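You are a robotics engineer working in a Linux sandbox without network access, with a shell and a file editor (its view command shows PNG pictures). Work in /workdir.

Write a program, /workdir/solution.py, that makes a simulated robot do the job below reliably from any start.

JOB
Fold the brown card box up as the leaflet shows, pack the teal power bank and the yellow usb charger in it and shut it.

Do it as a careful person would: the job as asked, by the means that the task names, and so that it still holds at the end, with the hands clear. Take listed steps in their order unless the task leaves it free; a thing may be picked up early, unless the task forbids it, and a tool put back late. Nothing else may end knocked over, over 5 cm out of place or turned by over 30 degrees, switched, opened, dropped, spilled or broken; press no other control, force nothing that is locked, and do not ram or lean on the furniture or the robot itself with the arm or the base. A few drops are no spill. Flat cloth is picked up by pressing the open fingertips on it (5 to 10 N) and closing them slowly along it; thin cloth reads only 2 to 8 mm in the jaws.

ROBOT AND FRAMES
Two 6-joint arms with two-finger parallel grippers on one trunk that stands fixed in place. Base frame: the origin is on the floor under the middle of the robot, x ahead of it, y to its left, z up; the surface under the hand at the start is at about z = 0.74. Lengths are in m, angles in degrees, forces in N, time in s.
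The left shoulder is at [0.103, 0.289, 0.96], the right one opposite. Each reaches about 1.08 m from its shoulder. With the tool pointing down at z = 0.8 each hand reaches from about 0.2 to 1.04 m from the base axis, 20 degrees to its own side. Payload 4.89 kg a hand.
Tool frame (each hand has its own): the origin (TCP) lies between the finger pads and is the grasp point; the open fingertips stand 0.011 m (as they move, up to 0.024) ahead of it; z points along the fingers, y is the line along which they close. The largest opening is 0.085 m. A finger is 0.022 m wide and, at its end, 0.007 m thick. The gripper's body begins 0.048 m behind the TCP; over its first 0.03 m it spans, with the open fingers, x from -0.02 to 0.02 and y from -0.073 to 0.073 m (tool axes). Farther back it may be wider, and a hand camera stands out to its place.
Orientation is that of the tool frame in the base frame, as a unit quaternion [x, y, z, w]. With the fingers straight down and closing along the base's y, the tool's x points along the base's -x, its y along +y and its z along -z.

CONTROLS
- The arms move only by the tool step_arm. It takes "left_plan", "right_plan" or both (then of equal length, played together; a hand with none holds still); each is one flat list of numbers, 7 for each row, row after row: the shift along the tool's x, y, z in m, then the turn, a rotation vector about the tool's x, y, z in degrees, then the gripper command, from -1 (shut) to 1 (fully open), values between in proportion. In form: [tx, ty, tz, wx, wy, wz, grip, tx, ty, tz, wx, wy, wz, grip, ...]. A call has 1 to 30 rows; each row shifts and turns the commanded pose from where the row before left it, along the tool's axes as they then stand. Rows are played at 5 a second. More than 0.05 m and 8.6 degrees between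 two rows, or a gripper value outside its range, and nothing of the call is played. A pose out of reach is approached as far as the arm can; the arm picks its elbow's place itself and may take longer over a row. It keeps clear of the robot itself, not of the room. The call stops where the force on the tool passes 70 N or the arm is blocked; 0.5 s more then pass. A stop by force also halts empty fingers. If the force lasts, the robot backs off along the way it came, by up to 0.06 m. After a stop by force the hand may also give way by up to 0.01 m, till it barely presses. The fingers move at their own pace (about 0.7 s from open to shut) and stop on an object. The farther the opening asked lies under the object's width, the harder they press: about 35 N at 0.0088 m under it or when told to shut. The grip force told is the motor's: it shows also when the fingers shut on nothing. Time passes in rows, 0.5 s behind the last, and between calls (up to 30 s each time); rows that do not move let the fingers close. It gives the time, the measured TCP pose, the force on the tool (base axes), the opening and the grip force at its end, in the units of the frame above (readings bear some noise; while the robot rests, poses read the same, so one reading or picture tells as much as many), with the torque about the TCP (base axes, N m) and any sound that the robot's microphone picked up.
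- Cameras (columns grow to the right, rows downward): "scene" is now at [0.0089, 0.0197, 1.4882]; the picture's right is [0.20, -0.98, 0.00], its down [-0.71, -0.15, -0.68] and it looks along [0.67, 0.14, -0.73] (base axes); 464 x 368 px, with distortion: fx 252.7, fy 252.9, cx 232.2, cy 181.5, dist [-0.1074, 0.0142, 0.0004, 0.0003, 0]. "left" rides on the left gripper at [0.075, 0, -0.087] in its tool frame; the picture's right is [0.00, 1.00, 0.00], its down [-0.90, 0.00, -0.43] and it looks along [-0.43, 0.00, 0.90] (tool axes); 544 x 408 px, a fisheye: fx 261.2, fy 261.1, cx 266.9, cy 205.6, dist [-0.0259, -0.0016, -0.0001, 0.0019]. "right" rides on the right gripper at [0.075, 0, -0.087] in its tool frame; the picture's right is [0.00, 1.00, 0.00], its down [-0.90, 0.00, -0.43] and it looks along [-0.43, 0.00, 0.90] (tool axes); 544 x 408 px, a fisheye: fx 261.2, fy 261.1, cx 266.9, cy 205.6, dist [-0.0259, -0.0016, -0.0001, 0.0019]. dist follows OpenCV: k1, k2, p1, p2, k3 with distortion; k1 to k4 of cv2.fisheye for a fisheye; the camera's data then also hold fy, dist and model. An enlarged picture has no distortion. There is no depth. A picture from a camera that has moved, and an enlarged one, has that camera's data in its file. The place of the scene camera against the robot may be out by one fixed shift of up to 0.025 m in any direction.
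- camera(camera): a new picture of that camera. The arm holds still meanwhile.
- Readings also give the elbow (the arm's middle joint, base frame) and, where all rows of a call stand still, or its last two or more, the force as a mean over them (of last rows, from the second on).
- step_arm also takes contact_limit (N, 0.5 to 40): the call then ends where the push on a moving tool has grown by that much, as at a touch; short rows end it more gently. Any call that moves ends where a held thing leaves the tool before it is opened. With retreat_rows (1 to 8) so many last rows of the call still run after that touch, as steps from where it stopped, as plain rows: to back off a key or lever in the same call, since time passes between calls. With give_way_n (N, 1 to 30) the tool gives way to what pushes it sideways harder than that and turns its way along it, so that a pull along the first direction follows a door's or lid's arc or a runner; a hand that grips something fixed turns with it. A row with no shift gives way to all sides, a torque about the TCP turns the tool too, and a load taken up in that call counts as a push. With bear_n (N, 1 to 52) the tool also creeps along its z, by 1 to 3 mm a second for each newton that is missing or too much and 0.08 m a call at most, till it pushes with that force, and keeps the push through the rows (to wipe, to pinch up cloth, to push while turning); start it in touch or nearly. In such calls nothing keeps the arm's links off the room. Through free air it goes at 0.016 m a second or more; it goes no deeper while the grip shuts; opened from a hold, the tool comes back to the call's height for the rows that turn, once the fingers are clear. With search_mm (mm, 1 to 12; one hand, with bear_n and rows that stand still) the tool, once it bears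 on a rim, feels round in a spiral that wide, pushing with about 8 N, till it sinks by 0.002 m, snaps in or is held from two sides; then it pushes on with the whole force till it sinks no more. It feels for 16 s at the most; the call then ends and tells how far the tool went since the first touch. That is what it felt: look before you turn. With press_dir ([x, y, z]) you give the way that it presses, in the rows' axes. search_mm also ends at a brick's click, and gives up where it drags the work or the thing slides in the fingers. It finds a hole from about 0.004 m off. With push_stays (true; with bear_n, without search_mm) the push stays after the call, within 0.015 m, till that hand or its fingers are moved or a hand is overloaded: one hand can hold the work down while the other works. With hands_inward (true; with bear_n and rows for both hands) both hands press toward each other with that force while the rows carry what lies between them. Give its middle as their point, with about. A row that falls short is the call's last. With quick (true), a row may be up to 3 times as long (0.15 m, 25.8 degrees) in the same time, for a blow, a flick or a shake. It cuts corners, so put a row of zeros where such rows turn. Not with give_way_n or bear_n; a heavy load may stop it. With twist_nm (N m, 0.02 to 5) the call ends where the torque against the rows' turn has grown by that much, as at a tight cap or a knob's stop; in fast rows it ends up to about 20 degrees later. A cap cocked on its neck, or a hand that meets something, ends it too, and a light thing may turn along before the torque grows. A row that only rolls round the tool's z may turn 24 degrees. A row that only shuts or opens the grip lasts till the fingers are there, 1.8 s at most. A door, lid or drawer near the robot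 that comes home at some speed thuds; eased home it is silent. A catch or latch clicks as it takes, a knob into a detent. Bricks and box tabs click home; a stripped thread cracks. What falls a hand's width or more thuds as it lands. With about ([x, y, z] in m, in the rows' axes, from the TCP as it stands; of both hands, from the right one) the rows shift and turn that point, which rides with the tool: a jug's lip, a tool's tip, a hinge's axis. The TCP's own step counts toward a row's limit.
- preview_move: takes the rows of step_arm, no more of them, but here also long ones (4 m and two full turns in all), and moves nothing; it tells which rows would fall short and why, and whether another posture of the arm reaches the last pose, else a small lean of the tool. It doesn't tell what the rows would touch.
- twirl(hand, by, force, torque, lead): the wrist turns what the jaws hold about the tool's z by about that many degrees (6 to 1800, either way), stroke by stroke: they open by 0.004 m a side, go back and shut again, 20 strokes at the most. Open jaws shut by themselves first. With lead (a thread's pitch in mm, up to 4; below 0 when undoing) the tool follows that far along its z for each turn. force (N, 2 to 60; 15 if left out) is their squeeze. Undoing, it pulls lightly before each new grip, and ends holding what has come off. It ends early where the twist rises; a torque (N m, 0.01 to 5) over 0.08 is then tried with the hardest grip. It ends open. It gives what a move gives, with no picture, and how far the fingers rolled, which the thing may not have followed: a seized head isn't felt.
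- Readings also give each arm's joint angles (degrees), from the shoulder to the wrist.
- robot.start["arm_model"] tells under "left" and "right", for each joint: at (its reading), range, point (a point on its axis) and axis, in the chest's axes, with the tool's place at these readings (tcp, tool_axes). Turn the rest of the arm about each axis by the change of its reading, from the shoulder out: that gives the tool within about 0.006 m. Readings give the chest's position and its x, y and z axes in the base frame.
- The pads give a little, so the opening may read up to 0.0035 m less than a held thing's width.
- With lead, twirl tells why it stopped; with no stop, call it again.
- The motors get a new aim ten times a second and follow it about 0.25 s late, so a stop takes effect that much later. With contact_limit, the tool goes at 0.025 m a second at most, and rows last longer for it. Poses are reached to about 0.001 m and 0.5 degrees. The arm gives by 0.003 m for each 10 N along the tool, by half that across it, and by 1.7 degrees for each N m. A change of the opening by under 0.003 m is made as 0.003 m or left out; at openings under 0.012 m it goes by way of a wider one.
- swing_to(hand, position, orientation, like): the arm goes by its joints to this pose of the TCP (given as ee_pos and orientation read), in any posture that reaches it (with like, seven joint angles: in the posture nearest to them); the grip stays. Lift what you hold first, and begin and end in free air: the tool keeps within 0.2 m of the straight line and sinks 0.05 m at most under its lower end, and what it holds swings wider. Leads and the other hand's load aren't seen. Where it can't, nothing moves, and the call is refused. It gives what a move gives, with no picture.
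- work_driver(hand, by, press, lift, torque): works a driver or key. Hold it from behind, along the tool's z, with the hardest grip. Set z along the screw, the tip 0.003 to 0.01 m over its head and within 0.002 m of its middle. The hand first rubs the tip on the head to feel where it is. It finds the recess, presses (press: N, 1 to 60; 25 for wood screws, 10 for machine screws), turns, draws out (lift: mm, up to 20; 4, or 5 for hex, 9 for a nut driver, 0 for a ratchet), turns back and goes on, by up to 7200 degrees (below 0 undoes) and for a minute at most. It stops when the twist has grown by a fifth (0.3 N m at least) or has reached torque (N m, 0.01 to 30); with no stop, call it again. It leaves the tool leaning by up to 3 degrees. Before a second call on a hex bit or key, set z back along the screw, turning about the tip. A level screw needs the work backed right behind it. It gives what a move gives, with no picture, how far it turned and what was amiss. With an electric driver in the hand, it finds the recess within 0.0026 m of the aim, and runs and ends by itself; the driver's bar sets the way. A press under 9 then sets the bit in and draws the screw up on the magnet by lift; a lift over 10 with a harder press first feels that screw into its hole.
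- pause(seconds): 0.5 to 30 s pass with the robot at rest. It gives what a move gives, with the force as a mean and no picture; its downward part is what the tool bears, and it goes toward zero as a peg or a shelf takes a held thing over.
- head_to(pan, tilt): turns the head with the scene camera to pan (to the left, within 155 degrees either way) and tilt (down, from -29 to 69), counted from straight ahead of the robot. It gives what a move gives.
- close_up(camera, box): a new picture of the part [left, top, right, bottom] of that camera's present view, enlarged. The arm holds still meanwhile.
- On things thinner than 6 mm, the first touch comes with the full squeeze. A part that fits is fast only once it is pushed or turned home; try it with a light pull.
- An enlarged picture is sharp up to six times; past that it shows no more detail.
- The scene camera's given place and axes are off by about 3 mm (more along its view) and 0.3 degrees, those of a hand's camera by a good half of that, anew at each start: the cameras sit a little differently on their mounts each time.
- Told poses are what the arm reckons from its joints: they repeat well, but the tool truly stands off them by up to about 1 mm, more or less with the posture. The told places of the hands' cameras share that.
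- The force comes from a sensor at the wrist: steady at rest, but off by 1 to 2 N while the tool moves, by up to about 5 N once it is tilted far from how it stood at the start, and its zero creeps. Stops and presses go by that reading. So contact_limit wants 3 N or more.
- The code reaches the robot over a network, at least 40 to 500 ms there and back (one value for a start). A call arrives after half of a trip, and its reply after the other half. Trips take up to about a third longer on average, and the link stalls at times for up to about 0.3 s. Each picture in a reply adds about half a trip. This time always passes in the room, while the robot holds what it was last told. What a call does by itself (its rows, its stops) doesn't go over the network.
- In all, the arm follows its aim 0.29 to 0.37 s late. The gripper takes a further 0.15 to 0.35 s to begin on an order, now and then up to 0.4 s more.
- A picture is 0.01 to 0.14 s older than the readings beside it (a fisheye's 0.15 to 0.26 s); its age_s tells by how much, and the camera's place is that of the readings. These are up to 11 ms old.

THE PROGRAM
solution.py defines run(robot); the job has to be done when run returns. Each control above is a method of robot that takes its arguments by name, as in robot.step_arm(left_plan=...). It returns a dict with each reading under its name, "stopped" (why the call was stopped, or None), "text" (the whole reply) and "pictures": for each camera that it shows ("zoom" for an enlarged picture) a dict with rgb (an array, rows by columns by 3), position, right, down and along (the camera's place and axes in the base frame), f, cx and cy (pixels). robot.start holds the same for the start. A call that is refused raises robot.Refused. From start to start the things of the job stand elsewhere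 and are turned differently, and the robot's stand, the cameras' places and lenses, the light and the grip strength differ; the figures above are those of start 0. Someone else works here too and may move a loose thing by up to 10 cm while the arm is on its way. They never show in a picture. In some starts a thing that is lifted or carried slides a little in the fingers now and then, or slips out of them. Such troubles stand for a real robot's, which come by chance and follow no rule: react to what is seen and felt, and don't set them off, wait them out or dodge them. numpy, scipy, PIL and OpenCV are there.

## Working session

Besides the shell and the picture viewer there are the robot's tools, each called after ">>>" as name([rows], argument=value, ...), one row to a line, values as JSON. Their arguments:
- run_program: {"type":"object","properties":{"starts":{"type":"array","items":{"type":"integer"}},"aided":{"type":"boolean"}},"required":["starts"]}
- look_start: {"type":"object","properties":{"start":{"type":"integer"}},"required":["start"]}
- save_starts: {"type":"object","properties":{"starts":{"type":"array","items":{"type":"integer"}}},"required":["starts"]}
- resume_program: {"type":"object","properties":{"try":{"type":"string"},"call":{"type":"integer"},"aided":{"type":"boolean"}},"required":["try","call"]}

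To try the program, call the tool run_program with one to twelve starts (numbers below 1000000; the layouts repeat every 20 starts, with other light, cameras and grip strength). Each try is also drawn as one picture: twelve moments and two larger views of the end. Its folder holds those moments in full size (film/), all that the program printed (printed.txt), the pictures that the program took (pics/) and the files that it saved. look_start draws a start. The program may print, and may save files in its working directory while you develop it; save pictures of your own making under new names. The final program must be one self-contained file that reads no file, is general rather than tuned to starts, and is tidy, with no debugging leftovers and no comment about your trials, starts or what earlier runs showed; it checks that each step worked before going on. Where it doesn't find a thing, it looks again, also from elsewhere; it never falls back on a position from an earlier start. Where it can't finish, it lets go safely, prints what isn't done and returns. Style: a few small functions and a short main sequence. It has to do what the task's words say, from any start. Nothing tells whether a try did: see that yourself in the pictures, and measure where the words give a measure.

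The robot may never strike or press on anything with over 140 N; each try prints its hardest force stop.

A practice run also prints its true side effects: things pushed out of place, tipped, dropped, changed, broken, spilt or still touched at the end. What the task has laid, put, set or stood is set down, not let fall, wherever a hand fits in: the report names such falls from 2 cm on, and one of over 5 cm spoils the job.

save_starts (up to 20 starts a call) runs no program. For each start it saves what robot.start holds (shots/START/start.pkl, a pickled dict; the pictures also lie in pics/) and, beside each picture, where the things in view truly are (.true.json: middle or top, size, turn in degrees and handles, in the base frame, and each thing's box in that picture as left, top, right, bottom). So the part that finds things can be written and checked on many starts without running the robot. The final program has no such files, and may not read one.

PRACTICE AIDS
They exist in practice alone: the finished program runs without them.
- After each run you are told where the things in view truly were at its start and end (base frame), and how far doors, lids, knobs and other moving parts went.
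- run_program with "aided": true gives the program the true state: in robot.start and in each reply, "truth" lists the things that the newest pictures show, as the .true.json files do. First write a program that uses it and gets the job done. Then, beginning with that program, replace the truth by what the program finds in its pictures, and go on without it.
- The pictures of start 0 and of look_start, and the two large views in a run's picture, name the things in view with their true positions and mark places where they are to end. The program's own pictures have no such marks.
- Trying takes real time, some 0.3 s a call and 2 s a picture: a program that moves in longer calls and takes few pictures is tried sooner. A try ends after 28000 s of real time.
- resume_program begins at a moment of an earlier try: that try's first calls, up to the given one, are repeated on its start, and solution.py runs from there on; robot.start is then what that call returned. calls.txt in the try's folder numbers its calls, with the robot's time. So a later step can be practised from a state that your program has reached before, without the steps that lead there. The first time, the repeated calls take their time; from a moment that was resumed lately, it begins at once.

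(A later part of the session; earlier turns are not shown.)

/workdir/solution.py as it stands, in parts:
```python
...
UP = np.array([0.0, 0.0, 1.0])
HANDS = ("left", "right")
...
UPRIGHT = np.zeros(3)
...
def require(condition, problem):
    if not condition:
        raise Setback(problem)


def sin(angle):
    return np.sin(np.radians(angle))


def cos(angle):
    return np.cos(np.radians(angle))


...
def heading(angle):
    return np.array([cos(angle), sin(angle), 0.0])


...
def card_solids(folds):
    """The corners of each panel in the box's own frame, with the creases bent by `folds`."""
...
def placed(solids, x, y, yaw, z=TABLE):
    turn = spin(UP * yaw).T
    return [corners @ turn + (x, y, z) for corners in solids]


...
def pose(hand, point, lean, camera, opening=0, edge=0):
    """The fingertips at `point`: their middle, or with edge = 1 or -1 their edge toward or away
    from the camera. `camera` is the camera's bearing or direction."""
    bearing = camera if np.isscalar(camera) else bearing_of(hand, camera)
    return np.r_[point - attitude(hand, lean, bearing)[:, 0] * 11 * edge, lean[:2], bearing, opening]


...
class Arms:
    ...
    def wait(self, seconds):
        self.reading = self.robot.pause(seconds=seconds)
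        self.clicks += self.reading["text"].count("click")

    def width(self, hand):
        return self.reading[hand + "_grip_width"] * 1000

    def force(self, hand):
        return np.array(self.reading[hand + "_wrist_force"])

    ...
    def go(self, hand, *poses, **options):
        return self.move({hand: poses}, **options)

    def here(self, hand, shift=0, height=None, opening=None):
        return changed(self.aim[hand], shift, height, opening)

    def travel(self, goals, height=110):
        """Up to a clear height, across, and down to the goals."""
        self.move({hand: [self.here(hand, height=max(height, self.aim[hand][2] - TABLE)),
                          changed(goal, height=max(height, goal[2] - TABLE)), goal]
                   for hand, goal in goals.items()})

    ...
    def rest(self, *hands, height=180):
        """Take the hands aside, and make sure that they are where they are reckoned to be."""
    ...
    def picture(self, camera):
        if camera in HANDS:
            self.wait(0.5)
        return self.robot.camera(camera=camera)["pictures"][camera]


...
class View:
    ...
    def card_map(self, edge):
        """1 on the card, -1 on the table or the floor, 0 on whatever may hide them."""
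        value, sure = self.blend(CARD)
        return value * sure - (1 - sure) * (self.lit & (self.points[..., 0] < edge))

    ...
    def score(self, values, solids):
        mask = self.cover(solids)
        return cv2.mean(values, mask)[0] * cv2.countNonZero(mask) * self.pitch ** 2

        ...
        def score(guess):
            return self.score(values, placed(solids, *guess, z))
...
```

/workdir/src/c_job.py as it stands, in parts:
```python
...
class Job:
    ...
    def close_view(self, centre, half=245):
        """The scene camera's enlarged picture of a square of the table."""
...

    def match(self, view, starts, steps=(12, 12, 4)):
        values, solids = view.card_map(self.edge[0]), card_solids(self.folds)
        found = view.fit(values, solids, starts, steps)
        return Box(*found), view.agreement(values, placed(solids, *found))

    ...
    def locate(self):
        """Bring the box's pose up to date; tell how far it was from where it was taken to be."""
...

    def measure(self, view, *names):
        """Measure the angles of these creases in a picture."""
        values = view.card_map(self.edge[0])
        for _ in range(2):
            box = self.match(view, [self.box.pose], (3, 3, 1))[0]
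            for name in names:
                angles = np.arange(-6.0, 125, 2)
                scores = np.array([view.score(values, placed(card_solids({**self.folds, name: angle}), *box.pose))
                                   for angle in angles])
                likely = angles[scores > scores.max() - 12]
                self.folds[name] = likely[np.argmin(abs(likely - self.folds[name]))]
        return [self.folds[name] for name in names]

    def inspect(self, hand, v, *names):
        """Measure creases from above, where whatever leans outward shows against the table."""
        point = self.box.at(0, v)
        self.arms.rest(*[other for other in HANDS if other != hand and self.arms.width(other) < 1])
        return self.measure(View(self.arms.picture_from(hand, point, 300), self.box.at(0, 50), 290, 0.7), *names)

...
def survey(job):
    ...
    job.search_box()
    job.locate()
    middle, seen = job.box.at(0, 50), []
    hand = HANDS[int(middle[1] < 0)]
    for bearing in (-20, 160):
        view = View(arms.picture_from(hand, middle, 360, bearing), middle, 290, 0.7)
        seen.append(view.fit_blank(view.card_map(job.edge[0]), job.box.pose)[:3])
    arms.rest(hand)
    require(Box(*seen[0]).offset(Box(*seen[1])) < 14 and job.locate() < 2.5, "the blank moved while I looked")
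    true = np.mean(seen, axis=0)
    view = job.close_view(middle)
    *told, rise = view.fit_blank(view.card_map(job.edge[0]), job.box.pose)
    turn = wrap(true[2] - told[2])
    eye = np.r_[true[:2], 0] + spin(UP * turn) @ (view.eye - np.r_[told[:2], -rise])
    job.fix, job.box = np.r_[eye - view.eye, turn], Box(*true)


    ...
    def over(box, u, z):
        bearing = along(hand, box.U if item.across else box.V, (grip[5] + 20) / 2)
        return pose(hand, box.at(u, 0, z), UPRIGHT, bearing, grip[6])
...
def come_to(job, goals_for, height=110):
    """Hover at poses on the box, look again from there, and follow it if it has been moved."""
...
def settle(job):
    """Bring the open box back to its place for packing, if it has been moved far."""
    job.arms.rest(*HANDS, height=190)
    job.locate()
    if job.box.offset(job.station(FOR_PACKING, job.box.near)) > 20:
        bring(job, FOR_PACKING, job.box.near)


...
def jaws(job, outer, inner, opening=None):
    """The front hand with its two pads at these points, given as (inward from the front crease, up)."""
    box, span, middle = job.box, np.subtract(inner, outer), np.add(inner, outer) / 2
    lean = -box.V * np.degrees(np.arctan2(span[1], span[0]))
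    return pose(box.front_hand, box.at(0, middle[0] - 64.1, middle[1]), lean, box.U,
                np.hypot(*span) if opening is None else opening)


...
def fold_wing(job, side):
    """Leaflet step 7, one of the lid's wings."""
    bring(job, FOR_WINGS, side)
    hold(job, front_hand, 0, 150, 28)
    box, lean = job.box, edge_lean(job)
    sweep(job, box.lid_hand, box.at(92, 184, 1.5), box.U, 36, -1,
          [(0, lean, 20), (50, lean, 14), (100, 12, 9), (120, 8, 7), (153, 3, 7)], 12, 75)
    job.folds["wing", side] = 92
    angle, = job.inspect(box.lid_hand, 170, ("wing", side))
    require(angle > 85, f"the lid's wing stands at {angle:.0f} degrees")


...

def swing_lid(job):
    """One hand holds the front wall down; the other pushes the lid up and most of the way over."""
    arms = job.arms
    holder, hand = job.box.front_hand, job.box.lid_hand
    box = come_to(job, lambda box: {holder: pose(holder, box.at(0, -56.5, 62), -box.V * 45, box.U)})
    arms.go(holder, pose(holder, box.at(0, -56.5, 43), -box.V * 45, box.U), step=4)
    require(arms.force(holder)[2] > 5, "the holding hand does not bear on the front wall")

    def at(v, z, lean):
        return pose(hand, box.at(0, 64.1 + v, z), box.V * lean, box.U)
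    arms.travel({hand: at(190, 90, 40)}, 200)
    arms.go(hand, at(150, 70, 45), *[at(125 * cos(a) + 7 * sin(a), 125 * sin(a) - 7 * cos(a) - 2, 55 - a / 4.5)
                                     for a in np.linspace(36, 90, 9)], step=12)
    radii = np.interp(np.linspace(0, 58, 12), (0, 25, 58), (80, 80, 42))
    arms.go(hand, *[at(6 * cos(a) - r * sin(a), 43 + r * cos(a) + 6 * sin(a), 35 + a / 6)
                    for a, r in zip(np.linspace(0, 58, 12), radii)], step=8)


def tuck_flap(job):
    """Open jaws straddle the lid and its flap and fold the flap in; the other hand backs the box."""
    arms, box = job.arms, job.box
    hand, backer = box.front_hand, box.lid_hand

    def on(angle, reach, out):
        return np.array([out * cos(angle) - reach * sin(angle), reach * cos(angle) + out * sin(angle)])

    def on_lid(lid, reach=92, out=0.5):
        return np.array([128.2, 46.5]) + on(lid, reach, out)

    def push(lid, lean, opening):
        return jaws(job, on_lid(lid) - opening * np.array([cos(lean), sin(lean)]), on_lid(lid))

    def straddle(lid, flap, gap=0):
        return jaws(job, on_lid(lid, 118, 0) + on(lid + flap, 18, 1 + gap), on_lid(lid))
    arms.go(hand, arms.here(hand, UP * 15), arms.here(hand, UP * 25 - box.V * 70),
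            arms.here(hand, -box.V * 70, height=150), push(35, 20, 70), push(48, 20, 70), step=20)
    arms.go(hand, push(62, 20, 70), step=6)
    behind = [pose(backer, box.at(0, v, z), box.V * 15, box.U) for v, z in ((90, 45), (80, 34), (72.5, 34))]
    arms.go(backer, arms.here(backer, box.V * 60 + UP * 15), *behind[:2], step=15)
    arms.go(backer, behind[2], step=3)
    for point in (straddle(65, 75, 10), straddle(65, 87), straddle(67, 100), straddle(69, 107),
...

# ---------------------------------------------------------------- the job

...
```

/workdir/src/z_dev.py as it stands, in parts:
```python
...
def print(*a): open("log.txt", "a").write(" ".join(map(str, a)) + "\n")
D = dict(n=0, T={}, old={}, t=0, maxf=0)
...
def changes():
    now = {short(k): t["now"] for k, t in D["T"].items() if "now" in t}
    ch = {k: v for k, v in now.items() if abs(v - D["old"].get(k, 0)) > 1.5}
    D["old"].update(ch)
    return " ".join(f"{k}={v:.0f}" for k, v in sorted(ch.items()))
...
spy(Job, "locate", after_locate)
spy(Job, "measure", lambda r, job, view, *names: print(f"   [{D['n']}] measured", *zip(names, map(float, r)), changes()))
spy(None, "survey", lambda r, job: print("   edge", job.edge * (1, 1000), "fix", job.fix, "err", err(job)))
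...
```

```bash
cd /workdir && python3 - <<'E'
p='src/c_job.py'; s=open(p).read()
s=s.replace('''    def match(self, view, starts, steps=(12, 12, 4)):
        values, solids = view.card_map(self.edge[0]), card_solids(self.folds)
''','''    def match(self, view, starts, folds=None, steps=(12, 12, 4)):
        """The box's likeliest pose in a picture, and how well it agrees."""
        values, solids = view.card_map(self.edge[0]), card_solids(folds or self.folds)
''')
a=s.index('    def measure(self'); b=s.index('    def inspect(self')
s=s[:a]+'''    def measure(self, view, *names):
        """Measure the angles of these creases in a picture."""
        values, folds, angles = view.card_map(self.edge[0]), dict(self.folds), np.arange(-6.0, 125, 2)
        for _ in range(2):
            box, agreement = self.match(view, [self.box.pose], folds, (3, 3, 1))
            for name in names:
                scores = np.array([view.score(values, placed(card_solids({**folds, name: angle}), *box.pose))
                                   for angle in angles])
                likely = angles[scores > scores.max() - 12]
                folds[name] = likely[np.argmin(abs(likely - folds[name]))]
        require(agreement > 0.85, "the box does not look as it should")
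        self.folds = folds
        return [folds[name] for name in names]

'''+s[b:]
s=s.replace("and job.locate() < 2.5,","and job.locate() < 7,")
s=s.replace("(120, 8, 7), (153, 3, 7)], 12, 75)","(120, 8, 7), (156, 3, 7)], 12, 75)")
a=s.index('def swing_lid(job)'); b=s.index('# ---------------------------------------------------------------- the job')
s=s[:a]+'''def swing_lid(job):
    """One hand holds the front wall down; the other pushes the back wall up and the lid half over."""
    arms, bent = job.arms, job.folds["lid"]
    holder, hand = job.box.front_hand, job.box.lid_hand
    box = come_to(job, lambda box: {holder: pose(holder, box.at(0, -56.5, 62), -box.V * 45, box.U)})
    arms.go(holder, pose(holder, box.at(0, -56.5, 43), -box.V * 45, box.U), step=4)
    require(arms.force(holder)[2] > 5, "the holding hand does not bear on the front wall")

    def at(back, lid, lean):
        reach = np.interp(lid, (25, 58), (80, 42)) if bent < 25 else np.interp(lid, (bent, 58), (22, 42))
        v, z = (45 * heading(back) + reach * heading(back + lid) + 6.5 * heading(back + lid - 90))[:2]
        return pose(hand, box.at(0, 64.1 + v, z - 2), box.V * lean, box.U)
    arms.travel({hand: pose(hand, box.at(0, 254, 90), box.V * 40, box.U)}, 200)
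    arms.go(hand, at(30, bent, 45), *[at(back, bent, 55 - back / 4.5) for back in np.linspace(36, 90, 9)], step=12)
    arms.go(hand, *[at(90, lid, 35 + lid / 6) for lid in np.linspace(bent, 58, 12)], step=8)


def tuck_flap(job):
    """Open jaws straddle the lid and its flap and fold the flap in; the other hand backs the box."""
    arms, box = job.arms, job.box
    hand, backer = box.front_hand, box.lid_hand

    def on(angle, reach, out):
        return np.array([out * cos(angle) - reach * sin(angle), reach * cos(angle) + out * sin(angle)])

    def on_lid(lid, reach=92, out=0.5):
        return np.array([128.2, 46.5]) + on(lid, reach, out)

    def push(lid, lean, opening):
        return jaws(job, on_lid(lid) - opening * heading(lean)[:2], on_lid(lid))

    def straddle(lid, flap, gap=0):
        return jaws(job, on_lid(lid, 118, 0) + on(lid + flap, 18, 1 + gap), on_lid(lid))
    arms.go(hand, arms.here(hand, UP * 15), arms.here(hand, UP * 25 - box.V * 70),
            arms.here(hand, -box.V * 70, height=150), push(35, 20, 74), push(48, 20, 74), step=20)
    arms.go(hand, push(62, 20, 74), step=6)
    behind = [pose(backer, box.at(0, v, z), box.V * 15, box.U) for v, z in ((90, 45), (80, 34), (72.5, 34))]
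    arms.go(backer, arms.here(backer, box.V * 60 + UP * 15), *behind[:2], step=15)
    arms.go(backer, behind[2], step=3)
    arms.go(hand, push(67, -8, 74), step=4, turn=4)
    for point in (straddle(66, 75, 10), straddle(66, 87), straddle(67, 100), straddle(69, 107),
                  straddle(73, 108), straddle(77, 105), straddle(80, 100)):
        arms.go(hand, point, point, step=4, turn=4)
        require(arms.width(hand) < point[6] + 10, "the flap does not fold in")
    opening = arms.aim[hand][6] + 4
    arms.go(hand, push(80, 0, opening), push(84, -10, opening), step=4, turn=4)
    arms.go(hand, push(89, -12, opening), step=2, limit=20)
    arms.wait(6)
    arms.go(hand, push(80, -12, opening), step=3)
    arms.go(hand, arms.here(hand, UP * 25, opening=70))


def press_lid(job):
    hand = job.box.front_hand
    box = come_to(job, lambda box: {hand: pose(hand, box.at(0, -35, 85), UPRIGHT, box.U)}, 130)
    job.arms.go(hand, pose(hand, box.at(0, -35, 47), UPRIGHT, box.U), step=3, limit=15)
    job.arms.wait(6)


def flap_is_in(job):
    """Look whether the lid is open, has sprung back half way, or is held down by its flap."""
    job.arms.rest(*HANDS, height=210)
    job.arms.wait(3)
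    view = job.close_view(job.box.at(0, 50))
    states = [{**job.folds, "back": back, "lid": lid, "flap": flap}
              for back, lid, flap in ((46, 0, 68), (51, 50, 65), (88, 90, 88))]
    job.folds = max(states, key=lambda folds: job.match(view, [job.box.pose], folds)[1])
    job.locate()
    return job.folds["back"] > 80


def lid_angle(job):
    require(flap_is_in(job), "the lid has sprung open")
    return job.measure(job.close_view(job.box.at(0, 50)), "lid")[0]


def shut(job):
    """Leaflet step 9."""
    if not flap_is_in(job):
        settle(job)
        swing_lid(job)
        tuck_flap(job)
    if lid_angle(job) < 88:
        press_lid(job)
        require(lid_angle(job) >= 88, "the lid stands ajar")


'''+s[b:]
open(p,'w').write(s)
p='src/z_dev.py'; s=open(p).read()
s=s.replace('''*zip(names, map(float, r)), changes()))''','''*zip(names, map(float, r)), changes()) or (D["agree"] < 0.93 and print(f"   [{D['n']}] low agreement in measure {D['agree']:.2f}")))''')
open(p,'w').write(s)
E
python3 res.py 036_start17 shut; cp solution.py /tmp/s1.py
```

```text
resume 036_start17 call 362
```

>>> resume_program(try="036_start17", call=362, aided=true)

```text
start 17: the program ran to its end; ended at 1028 s after 35 calls; force stops 0; side effects: none; picture: runs/037_start17/film.png
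truly, at the start (base frame, m): brown card box middle [0.48, 0.123, 0.741], turned -5.0 degrees; teal power bank middle [0.411, 0.444, 0.751], turned -37.0 degrees; brown card box inside top [0.48, 0.125, 0.743], turned -5.0 degrees; yellow usb charger middle [0.556, -0.165, 0.751], turned 50.0 degrees; brown card box right front ear middle [0.59, 0.024, 0.741], turned to -0.0 degrees (shut 90.0, open 0.0); brown card box inner wall middle [0.467, -0.014, 0.741], turned to 0.0 degrees (shut 90.0, open 0.0); brown card box wall top middle [0.469, 0.011, 0.741], turned to -0.0 degrees (shut 90.0, open 0.0); brown card box front wall middle [0.472, 0.037, 0.741], turned to -0.0 degrees (shut 90.0, open 0.0); brown card box lid flap middle [0.502, 0.368, 0.741], turned to 0.0 degrees (shut 90.0, open 0.0); brown card box right side middle [0.598, 0.113, 0.741], turned to 0.0 degrees (shut 90.0, open 0.0); brown card box lid middle [0.495, 0.291, 0.741], turned to -0.0 degrees (shut 90.0, open 0.0); brown card box right lid wing middle [0.603, 0.284, 0.741], turned to 0.0 degrees (shut 90.0, open 0.0); brown card box left front ear middle [0.353, 0.045, 0.741], turned to -0.0 degrees (shut 90.0, open 0.0); brown card box left lid wing middle [0.387, 0.304, 0.741], turned to 0.0 degrees (shut 90.0, open 0.0); brown card box back wall middle [0.487, 0.21, 0.741], turned to -0.0 degrees (shut 90.0, open 0.0); brown card box right back ear middle [0.606, 0.198, 0.741], turned to 0.0 degrees (shut 90.0, open 0.0)
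truly, at the end (base frame, m): brown card box middle [0.439, -0.057, 0.741], turned 0.0 degrees; teal power bank middle [0.463, -0.059, 0.754], turned 0.0 degrees; brown card box inside top [0.439, -0.056, 0.743], turned 0.0 degrees; yellow usb charger middle [0.386, -0.064, 0.754], turned 91.0 degrees; brown card box wall top middle [0.439, -0.119, 0.786], turned to 90.9 degrees (shut 90.0, open 0.0); brown card box front wall middle [0.439, -0.122, 0.764], turned to 89.3 degrees (shut 90.0, open 0.0); brown card box inner wall middle [0.439, -0.115, 0.764], turned to 88.2 degrees (shut 90.0, open 0.0); brown card box lid flap middle [0.439, -0.11, 0.771], turned to 87.7 degrees (shut 90.0, open 0.0); brown card box right front ear middle [0.508, -0.118, 0.764], turned to 89.6 degrees (shut 90.0, open 0.0); brown card box left front ear middle [0.371, -0.119, 0.764], turned to 89.6 degrees (shut 90.0, open 0.0); brown card box lid middle [0.439, -0.05, 0.788], turned to 91.6 degrees (shut 90.0, open 0.0); brown card box right lid wing middle [0.531, -0.053, 0.771], turned to 90.7 degrees (shut 90.0, open 0.0); brown card box right side middle [0.536, -0.057, 0.764], turned to 89.2 degrees (shut 90.0, open 0.0); brown card box left lid wing middle [0.346, -0.054, 0.771], turned to 87.7 degrees (shut 90.0, open 0.0); brown card box left side middle [0.342, -0.058, 0.764], turned to 90.1 degrees (shut 90.0, open 0.0); brown card box back wall middle [0.439, 0.008, 0.764], turned to 87.1 degrees (shut 90.0, open 0.0)
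truly, parts that move: brown card box right front ear turns from 90 (shut) to 0 (open) degrees: -0 at the start, -0 to 138.9 on the way, 89.6 at the end; brown card box inner wall turns from 90 (shut) to 0 (open) degrees: 0 at the start, 0 to 110.2 on the way, 88.2 at the end; brown card box wall top turns from 90 (shut) to 0 (open) degrees: -0 at the start, -0.1 to 97.8 on the way, 90.9 at the end; brown card box front wall turns from 90 (shut) to 0 (open) degrees: -0 at the start, -0 to 90.7 on the way, 89.3 at the end; brown card box lid flap turns from 90 (shut) to 0 (open) degrees: 0 at the start, 0 to 116.8 on the way, 87.7 at the end; brown card box right side turns from 90 (shut) to 0 (open) degrees: 0 at the start, 0 to 131.5 on the way, 89.2 at the end; brown card box lid turns from 90 (shut) to 0 (open) degrees: -0 at the start, -0 to 91.6 on the way, 91.6 at the end; brown card box right lid wing turns from 90 (shut) to 0 (open) degrees: 0 at the start, 0 to 153.3 on the way, 90.7 at the end
```

```bash
cd /workdir; ./lg 1; r=$(ls runs | tail -1); ./fl $r 374 400 "bw l lf" R
```

```text
=== 037_start17
shut The box is folded, packed and shut.
shut [397] t=1026 end [439. -57.   0.]  | locate err mean [0.2 1.5 0.4] sd [0.3 0.1 0.1]
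measured 90
final bw=87 fw=89 iw=88 lbe=89 lfe=90 llw=88 ls=90 l=92 lf=88 rbe=89 rfe=90 rlw=91 rs=89 wt=91
374 step [439. -52. 0.] bw=86 l=5 lf=68 [ 440.1 -124.2 806. ][-6.1 0.9 22.8]0.0
375 step [439. -52. 0.] bw=91 l=50 lf=68 [ 440.2 -124.2 806.1][-5.6 0.2 22.2]0.0
376 step [439. -52. 0.] bw=91 l=50 lf=68 [440. -94.1 848.2][-0.7 -0.2 -0.5]74.0
377 step [439. -53. 0.] bw=91 l=61 lf=68 [ 440. -107.4 830.4][-0.8 0.9 0.6]74.4
378 step [439. -53. 0.] bw=91 l=61 lf=68 [ 440. -107.2 830.8][-1.1 0.8 0.7]74.4
379 step [439. -53. 0.] bw=91 l=61 lf=68 [ 440. -107.2 830.9][-1. 0.7 1.1]74.4
380 step [439. -55. 0.] bw=91 l=66 lf=68 [ 439.7 -105.5 842. ][ 0.3 -0.5 0. ]74.4
381 step [439. -61. 0.] bw=89 l=66 lf=70 [439.8 -90.8 846.6][-0.3 -1.8 0.5]44.0
382 step [439. -57. 0.] bw=86 l=72 lf=90 [439.8 -91.3 844. ][-0.7 -3.1 1.3]34.4
383 step [439. -57. 0.] bw=85 l=74 lf=104 [439.7 -92.2 841.7][-0.6 -5.4 2.2]30.3
384 step [439. -57. 0.] bw=85 l=76 lf=110 [440. -94.4 837.2][-0.8 -6.1 2.2]28.9
385 step [439. -56. 0.] bw=86 l=79 lf=111 [440.3 -97.5 830. ][-2.3 -6. 1.5]28.5
386 step [439. -56. 0.] bw=86 l=83 lf=111 [ 440.4 -100.2 821.5][-1.8 -5.8 1.1]28.5
387 step [439. -56. 0.] bw=86 l=86 lf=102 [ 440.2 -101.6 816.1][-1.1 -4.3 1.8]31.8
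388 step [439. -58. 0.] bw=87 l=88 lf=90 [440. -90.4 821.6][ 0.1 -1.3 1.5]32.9
389 step [439. -58. 0.] bw=87 l=91 lf=88 [440.5 -90.8 816.7][-1.4 -5.8 9.5]33.7
390 paus [439. -57. 0.] bw=87 l=92 lf=88 [440.5 -90.8 816.4][-1.6 -6.1 8.9]33.7
391 step [439. -57. 0.] bw=87 l=92 lf=88 [440.3 -88.9 827.6][ 0.5 -4.4 -0.4]32.6
392 step [439. -57. 0.] bw=87 l=92 lf=88 [439.7 -90.1 845.6][-0.1 -1.6 -0.4]70.3
393 step [439. -57. 0.] bw=87 l=92 lf=88 [ 449.8 -409.9 943.3][-0.6 -0.6 -0.2]0.0
394 paus [439. -57. 0.] bw=87 l=92 lf=88 [ 449.7 -409.9 943.2][-0.5 -0.6 -0.2]0.0
395 clos [439. -57. 0.] bw=87 l=92 lf=88
396 clos [439. -57. 0.] bw=87 l=92 lf=88
397 clos [439. -57. 0.] bw=87 l=92 lf=88
```

```bash
cd /workdir; ls; cat mk; wc -l src/*.py; cat src/a_base.py
```

```text
__pycache__
devcv.py
ex.py
fl
lg
lib.py
mk
old
pics
res.py
runs
sheet.py
shots
solution.py
src
start0
steps.py
#!/bin/bash
# ./mk -> dev build; ./mk final -> clean build; ./mk X.py -> dev build + extra file
if [ "$1" = final ]; then cat src/a_base.py src/b_vision.py src/c_job.py > solution.py; else cat src/a_base.py src/b_vision.py src/c_job.py src/z_dev.py "$@" > solution.py; fi
python3 -m py_compile solution.py
  275 src/a_base.py
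  131 src/b_vision.py
  768 src/c_job.py
   70 src/z_dev.py
 1244 total
"""Fold the card box as its leaflet shows, pack the power bank and the charger, and shut it.

Flat panels are lifted from below where they overhang the table's near edge, and are bent past
their final angle because the card springs back. Lengths are in mm and angles in degrees.
"""
import re
from collections import namedtuple
from contextlib import suppress

import cv2
import numpy as np
from scipy.optimize import minimize
from scipy.spatial.transform import Rotation

TABLE = 740.0
UP = np.array([0.0, 0.0, 1.0])
HANDS = ("left", "right")
OUTWARD = {"left": 1, "right": -1}
UPRIGHT = np.zeros(3)


class Setback(Exception):
    """A step did not go as it should."""


def require(condition, problem):
    if not condition:
        raise Setback(problem)


def sin(angle):
    return np.sin(np.radians(angle))


def cos(angle):
    return np.cos(np.radians(angle))


def wrap(angle):
    return (angle + 180) % 360 - 180


def heading(angle):
    return np.array([cos(angle), sin(angle), 0.0])


def spin(vector):
    return Rotation.from_rotvec(vector, degrees=True).as_matrix()


# ---------------------------------------------------------------- shapes

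def mirrored(*half):
    return [*half, *[(-x, y) for x, y in reversed(half)]]


def blank_panels():
    """name: (parent, point on the crease, direction away from it, outline); y points to the lid."""
    panels = {
        "base": (None, (0, 0), (0, 0), mirrored((96.5, -64.1), (96.5, 64.1))),
        "front": ("base", (0, -64.1), (0, -1), mirrored((98, -64.1), (98, -109.1))),
        "top": ("front", (0, -109.1), (0, -1), mirrored((93, -109.1), (93, -116))),
        "inner": ("top", (0, -116), (0, -1), mirrored((92, -116), (91, -158), (71, -159.5))),
        "back": ("base", (0, 64.1), (0, 1), mirrored((96.2, 64.1), (96.2, 109.1))),
        "lid": ("back", (0, 109.1), (0, 1), mirrored((92.3, 109.1), (92.3, 227.1))),
        "flap": ("lid", (0, 227.1), (0, 1), mirrored((87, 227.1), (75.7, 263.6))),
    }
    side = [(96.5, -61), (141, -61), (141, 61), (96.5, 61)]
    front_ear = [(99.3, -60.7), (139.2, -60.7), (139.2, -97), (129, -118), (99.3, -118)]
    back_ear = [(99.3, 60.7), (139.2, 60.7), (139.2, 92), (129, 113.3), (99.3, 113.3)]
    wing = [(92, 116), (100, 118.6), (109, 125), (117.5, 135.4), (128, 156), (128, 206), (92, 220.6)]
    for s in (1, -1):
        for name, parent, point, out, outline in (
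                ("side", "base", (96.5 * s, 0), (s, 0), side),
                ("front ear", ("side", s), (0, -60.7), (0, -1), front_ear),
                ("back ear", ("side", s), (0, 60.7), (0, 1), back_ear),
                ("wing", "lid", (92 * s, 0), (s, 0), wing)):
            panels[name, s] = (parent, point, out, [(x * s, y) for x, y in outline])
    return panels


PANELS = blank_panels()
Item = namedtuple("Item", "name colour size slot across")
ITEMS = (Item("charger", (0.36, -0.95, 0.30), (43, 33, 22), 54, False),
         Item("power bank", (-0.50, 0.12, 0.16), (98, 44, 22), -25, True))


def slab(outline, height):
    return np.array([(x, y, z) for x, y in outline for z in (0, height)], float)


def card_solids(folds):
    """The corners of each panel in the box's own frame, with the creases bent by `folds`."""
    frames, solids = {None: (np.eye(3), np.zeros(3))}, []
    for name, (parent, point, out, outline) in PANELS.items():
        turn, shift = frames[parent]
        bend, pivot = spin(np.cross([*out, 0], UP) * folds.get(name, 0)), np.array([*point, 1.5])
        frames[name] = turn, shift = turn @ bend, shift + turn @ (pivot - bend @ pivot)
        solids.append(slab(outline, 3) @ turn.T + shift)
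    return solids


def item_solids(size):
    x, y = size[0] / 2 - 0.7, size[1] / 2 - 1.2
    return [slab(mirrored((x - 3, -y), (x, 3 - y), (x, y - 3), (x - 3, y)), size[2] - 1)]


def placed(solids, x, y, yaw, z=TABLE):
    turn = spin(UP * yaw).T
    return [corners @ turn + (x, y, z) for corners in solids]


class Box:
    """Where the box lies. U points across it toward the robot, V along it toward the lid."""

    def __init__(self, x, y, yaw):
        self.pose = np.array([x, y, wrap(yaw)])
        self.centre, self.yaw = np.array([x, y, TABLE]), wrap(yaw)
        self.near = 1 if cos(yaw) < 0 else -1
        self.U, self.V = heading(yaw) * self.near, heading(yaw + 90)
        self.front_hand, self.lid_hand = HANDS if self.V[1] < 0 else HANDS[::-1]

    def at(self, u, v, z=0):
        return self.centre + u * self.U + v * self.V + z * UP

    def offset(self, other):
        """How far the other pose is off, at the worse of the box's two ends."""
        return max(np.linalg.norm(self.at(0, v) - other.at(0, v)) for v in (-100, 200))


# ---------------------------------------------------------------- arms
# A hand pose is [fingertip x, y, z, lean x, lean y, camera bearing, opening]. The lean is the
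# tilt of the wrist away from upright; bearing 0 is toward the robot, 90 to the arm's own side.

def attitude(hand, lean, bearing):
    x = np.array([-cos(bearing), OUTWARD[hand] * sin(bearing), 0])
    return spin([-lean[1], lean[0], 0]) @ np.column_stack([x, np.cross(x, UP), -UP])


def bearing_of(hand, direction):
    return (np.degrees(np.arctan2(OUTWARD[hand] * direction[1], -direction[0])) + 135) % 360 - 135


def tip_length(opening):
    """How far the fingertips stand ahead of the TCP."""
    return np.sqrt(57.5 ** 2 - (opening / 2 - 5.7) ** 2) - 33.6


def pose(hand, point, lean, camera, opening=0, edge=0):
    """The fingertips at `point`: their middle, or with edge = 1 or -1 their edge toward or away
    from the camera. `camera` is the camera's bearing or direction."""
    bearing = camera if np.isscalar(camera) else bearing_of(hand, camera)
    return np.r_[point - attitude(hand, lean, bearing)[:, 0] * 11 * edge, lean[:2], bearing, opening]


def changed(base, shift=0, height=None, opening=None):
    new = base.copy()
    new[:3] += shift
    if height is not None:
        new[2] = TABLE + height
    if opening is not None:
        new[6] = opening
    return new


class Arms:
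    """Turns hand poses into rows of step_arm and keeps the latest readings."""

    def __init__(self, robot):
        self.robot, self.aim, self.tool, self.clicks = robot, {}, {}, 0
        self.wait(0.5)
        for hand in HANDS:
            self.adopt(hand, self.width(hand))

    def wait(self, seconds):
        self.reading = self.robot.pause(seconds=seconds)
        self.clicks += self.reading["text"].count("click")

    def width(self, hand):
        return self.reading[hand + "_grip_width"] * 1000

    def force(self, hand):
        return np.array(self.reading[hand + "_wrist_force"])

    def adopt(self, hand, opening):
        """Go on from the measured pose."""
        place = np.array(self.reading[hand + "_ee_pos"]) * 1000
        axes = Rotation.from_quat(self.reading[hand + "_orientation"]).as_matrix()
        level = np.hypot(*axes[:2, 2]) + 1e-9
        lean = -axes[:2, 2] / level * np.degrees(np.arctan2(level, -axes[2, 2]))
        bearing = bearing_of(hand, spin([lean[1], -lean[0], 0]) @ axes[:, 0])
        self.tool[hand] = place, axes
        self.aim[hand] = np.r_[place + axes[:, 2] * tip_length(opening), lean, bearing, opening]

    def path(self, hand, poses, step, turn):
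        path = [self.aim[hand]]
        for goal in poses:
            gap = goal - path[-1]
            rows = np.linalg.norm(gap[:3]) / step, (np.hypot(*gap[3:5]) + abs(gap[5])) / turn, abs(gap[6]) / 25
            path += list(np.linspace(path[-1], goal, int(np.ceil(max(1, *rows))) + 1)[1:])
        return path[1:]

    def rows(self, hand, path):
        rows = []
        for aim in path:
            (place, axes), new_axes = self.tool[hand], attitude(hand, aim[3:5], aim[5])
            new_place = aim[:3] - new_axes[:, 2] * tip_length(aim[6])
            rows += [*(axes.T @ (new_place - place) / 1000),
                     *Rotation.from_matrix(axes.T @ new_axes).as_rotvec(degrees=True),
                     np.clip(aim[6] / 42.5 - 1, -1, 1)]
            self.tool[hand], self.aim[hand] = (new_place, new_axes), aim
        return [round(float(value), 6) for value in rows]

    def move(self, plans, step=35, turn=8, limit=None, carrying=False):
        """Play the hands' poses together. With a force `limit`, tell whether a touch ended it."""
        paths = {hand: self.path(hand, poses, step, turn) for hand, poses in plans.items()}
        length = max(map(len, paths.values()))
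        paths = {hand: path + path[-1:] * (length - len(path)) for hand, path in paths.items()}
        for first in range(0, length, 30):
            order = {hand + "_plan": self.rows(hand, path[first:first + 30]) for hand, path in paths.items()}
            self.reading = self.robot.step_arm(**order, **({"contact_limit": limit} if limit else {}))
            self.clicks += self.reading["text"].count("click")
            stop, short = self.reading["stopped"], "out of reach" in self.reading["text"]
            if not stop and not short:
                continue
            for hand in paths:
                self.adopt(hand, self.aim[hand][6])
            require(not short, "the arm does not reach there")
            if "held thing left" not in stop:
                require(limit, f"the arm was stopped ({stop})")
                return True
            require(not carrying, "it slipped out of the fingers")
            done = min(first + int(re.search(r"row (\d+)", self.reading["text"]).group(1)), length - 1)
            return self.move({hand: path[done:] for hand, path in paths.items()}, step, turn, limit)
        return False

    def go(self, hand, *poses, **options):
        return self.move({hand: poses}, **options)

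    def here(self, hand, shift=0, height=None, opening=None):
        return changed(self.aim[hand], shift, height, opening)

    def travel(self, goals, height=110):
        """Up to a clear height, across, and down to the goals."""
        self.move({hand: [self.here(hand, height=max(height, self.aim[hand][2] - TABLE)),
                          changed(goal, height=max(height, goal[2] - TABLE)), goal]
                   for hand, goal in goals.items()})

    def set_jaws(self, hand, opening):
        self.go(hand, *[self.here(hand, opening=opening)] * 4)
        return self.width(hand)

    def rest(self, *hands, height=180):
        """Take the hands aside, and make sure that they are where they are reckoned to be."""
        goals = {hand: pose(hand, np.array([450, 410 * OUTWARD[hand], TABLE + 180]), UPRIGHT, 0) for hand in hands}
        goals = {hand: goal for hand, goal in goals.items() if abs(goal - self.aim[hand]).max() > 1}
        if goals:
            self.travel(goals, height)
        for hand in goals:
            if np.linalg.norm(np.array(self.reading[hand + "_ee_pos"]) * 1000 - self.tool[hand][0]) > 3:
                self.adopt(hand, 0)

    def picture_from(self, hand, point, height, bearing=0, clear=110):
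        """A picture with the hand's camera this far above a point of the table."""
        toward_fingers = -attitude(hand, UPRIGHT, bearing)[:, 0]
        lean = toward_fingers * 8
        tip = point + UP * height + attitude(hand, lean, bearing) @ (-75, 0, 87 + tip_length(0))
        self.travel({hand: pose(hand, tip, lean, bearing)}, clear)
        return self.picture(hand)

    def picture(self, camera):
        if camera in HANDS:
            self.wait(0.5)
        return self.robot.camera(camera=camera)["pictures"][camera]
```

```bash
cd /workdir; cat src/b_vision.py
```

```text
# ---------------------------------------------------------------- seeing
# A colour is (log red/green, log blue/green) relative to the table top, and a tolerance.
CARD = (0.35, -0.17, 0.085)
GREY = (0.17, 0.11, 0.08)


def project(picture, points):
    """The pixels at which a camera sees points that are given relative to it."""
    x, y, z = (points @ np.array(picture[axis], np.float32) for axis in ("right", "down", "along"))
    k, radius = picture.get("dist"), np.hypot(x, y) + 1e-6
    if picture.get("model") == "fisheye":
        angle = np.arctan2(radius, z)
        scale = angle * np.polyval([k[3], k[2], k[1], k[0], 1], angle ** 2) / radius
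    else:
        scale = 1 / np.maximum(z, 1)
        if k is not None:
            scale = scale * np.polyval([k[4], k[1], k[0], 1], (radius * scale) ** 2)
    return picture["cx"] + picture["f"] * x * scale, picture["cy"] + picture.get("fy", picture["f"]) * y * scale


def climb(score, start, steps):
    """The values near `start` that give the best score."""
    best = np.array(start, float)
    for size in (1, 0.25):
        simplex = np.vstack([np.zeros(len(best)), np.eye(len(best)) * size])
        found = minimize(lambda x: -score(best + x * steps), simplex[0], method="Nelder-Mead",
                         options={"initial_simplex": simplex, "xatol": 0.008, "fatol": 1e9})
        best = best + found.x * steps
    return best


class View:
    """A picture laid out on the table top, where the outlines of shapes are matched to colours."""

    def __init__(self, picture, centre, half, pitch, fix=(0, 0, 0, 0), askew=31):
        self.eye = np.array(picture["position"]) * 1000 + fix[:3]
        self.centre, self.pitch, self.count = np.array([*centre[:2], TABLE]), pitch, int(2 * half / pitch)
        self.axes = spin(UP * askew)[:, :2]  # keeps the box's edges off the pixel rows
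        line = (np.arange(self.count) - self.count / 2) * pitch
        self.points = (self.centre + np.stack(np.meshgrid(line, line), -1) @ self.axes.T).astype(np.float32)
        column, row = project(picture, ((self.points - self.eye) @ spin(UP * fix[3])).astype(np.float32))
        rgb = cv2.GaussianBlur(picture["rgb"].astype(np.float32), (0, 0), 0.8)
        rgb = cv2.remap(rgb, column.astype(np.float32), row.astype(np.float32), cv2.INTER_LINEAR)
        tint = np.log(rgb[..., ::2] + 4) - np.log(rgb[..., 1:2] + 4)
        sample, light = tint[::6, ::6].reshape(-1, 2), rgb[::6, ::6, 1].ravel()
        usable = (light > 35) & (sample[:, 1] - sample[:, 0] < 0.33)
        require(usable.sum() > 50, "the table is not in view")
        green = usable & (sample[:, 0] < np.percentile(sample[usable, 0], 8) + 0.08)
        self.tint = tint - np.median(sample[green], axis=0)
        self.lit = rgb.max(-1) > 0.33 * np.median(light[green])

    def blend(self, colour):
        """Per pixel: from -1 (table) to 1 (this colour), and how surely it is one of the two."""
        direction = np.array(colour[:2], np.float32)
        share = self.tint @ direction / (direction @ direction)
        aside = np.linalg.norm(self.tint - np.maximum(share, -0.2)[..., None] * direction, axis=-1)
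        return np.clip(4 * share - 2, -1, 1), np.clip(2.5 - 2 * aside / colour[2], 0, 1) * self.lit

    def card_map(self, edge):
        """1 on the card, -1 on the table or the floor, 0 on whatever may hide them."""
        value, sure = self.blend(CARD)
        return value * sure - (1 - sure) * (self.lit & (self.points[..., 0] < edge))

    def item_map(self, item):
        value, sure = self.blend(item.colour)
        return value * sure - (1 - sure) * self.lit

    def table_map(self):
        value, sure = self.blend(GREY)
        return -value * sure

    def cover(self, solids):
        mask = np.zeros((self.count, self.count), np.uint8)
        for corners in solids:
            rays = corners - self.eye
            ground = self.eye + rays * (TABLE - self.eye[2]) / rays[:, 2:]
            pixels = (ground - self.centre) @ self.axes / self.pitch + self.count / 2
            cv2.fillConvexPoly(mask, cv2.convexHull(np.round(pixels * 16).astype(np.int32)), 1, shift=4)
        return mask

    def distance_from(self, mask):
        return cv2.distanceTransform((~mask).astype(np.uint8), cv2.DIST_L2, 5) * self.pitch

    def score(self, values, solids):
        mask = self.cover(solids)
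        return cv2.mean(values, mask)[0] * cv2.countNonZero(mask) * self.pitch ** 2

    def agreement(self, values, solids):
        """The overlap of the shape and the colour, as a share of both together."""
        inside = self.cover(solids)
        around = cv2.blur(inside * 255, (int(50 / self.pitch),) * 2) > 0
        both = np.sum((values > 0.5) & (inside > 0))
        either = np.sum((values > 0.5) & around) + np.sum((values < -0.5) & (inside > 0))
        return both / max(either, 0.3 * np.sum(inside), 1)

    def blob(self, values, least):
        """The middle and the long direction of the largest patch, if it has `least` square mm."""
        mask = cv2.morphologyEx((values > 0).astype(np.uint8), cv2.MORPH_CLOSE, np.ones((3, 3)))
        count, labels, stats, _ = cv2.connectedComponentsWithStats(mask)
        areas = stats[1:, cv2.CC_STAT_AREA] * self.pitch ** 2
        if count < 2 or areas.max() < least:
            return None
        points = self.points[labels == 1 + areas.argmax()][:, :2].astype(float)
        long = np.linalg.eigh(np.cov(points.T))[1][:, 1]
        return np.r_[points.mean(0), np.degrees(np.arctan2(long[1], long[0]))]

    def fit(self, values, solids, starts, steps=(12, 12, 4), z=TABLE):
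        """The best x, y and yaw of a shape, searched from each of the starts."""
        def score(guess):
            return self.score(values, placed(solids, *guess, z))
        return max((climb(score, start, np.array(steps)) for start in starts), key=score)

    def fit_blank(self, values, start):
        """The flat blank's x, y and yaw, and how much higher than told the camera must be."""
        flat = card_solids({})
        return climb(lambda guess: self.score(values, placed(flat, *guess[:3], TABLE - guess[3])),
                     [*start, 0], np.array([4, 4, 1, 8]))

    def fit_edge(self, x):
        """Where the table's near edge crosses the middle of this view."""
        values, y = self.table_map(), self.centre[1]
        top = [slab([(0, -130), (150, -130), (150, 130), (0, 130)], 0)]
        places = x + np.arange(-150, 151, 5.0) * min(self.pitch, 1)
        inside = [self.score(values, placed(top, place, y, 0)) -
                  self.score(values, placed(top, place - 150, y, 0)) for place in places]
        require(max(inside) > 4000, "the table's edge is not in view")
        start = places[np.argmax(inside)]
        return climb(lambda guess: self.score(values, placed(top, guess[0], y, guess[1])) -
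                     self.score(values, placed(top, guess[0], y, guess[1] + 180)), [start, 0], np.array([4, 2]))[0]
```

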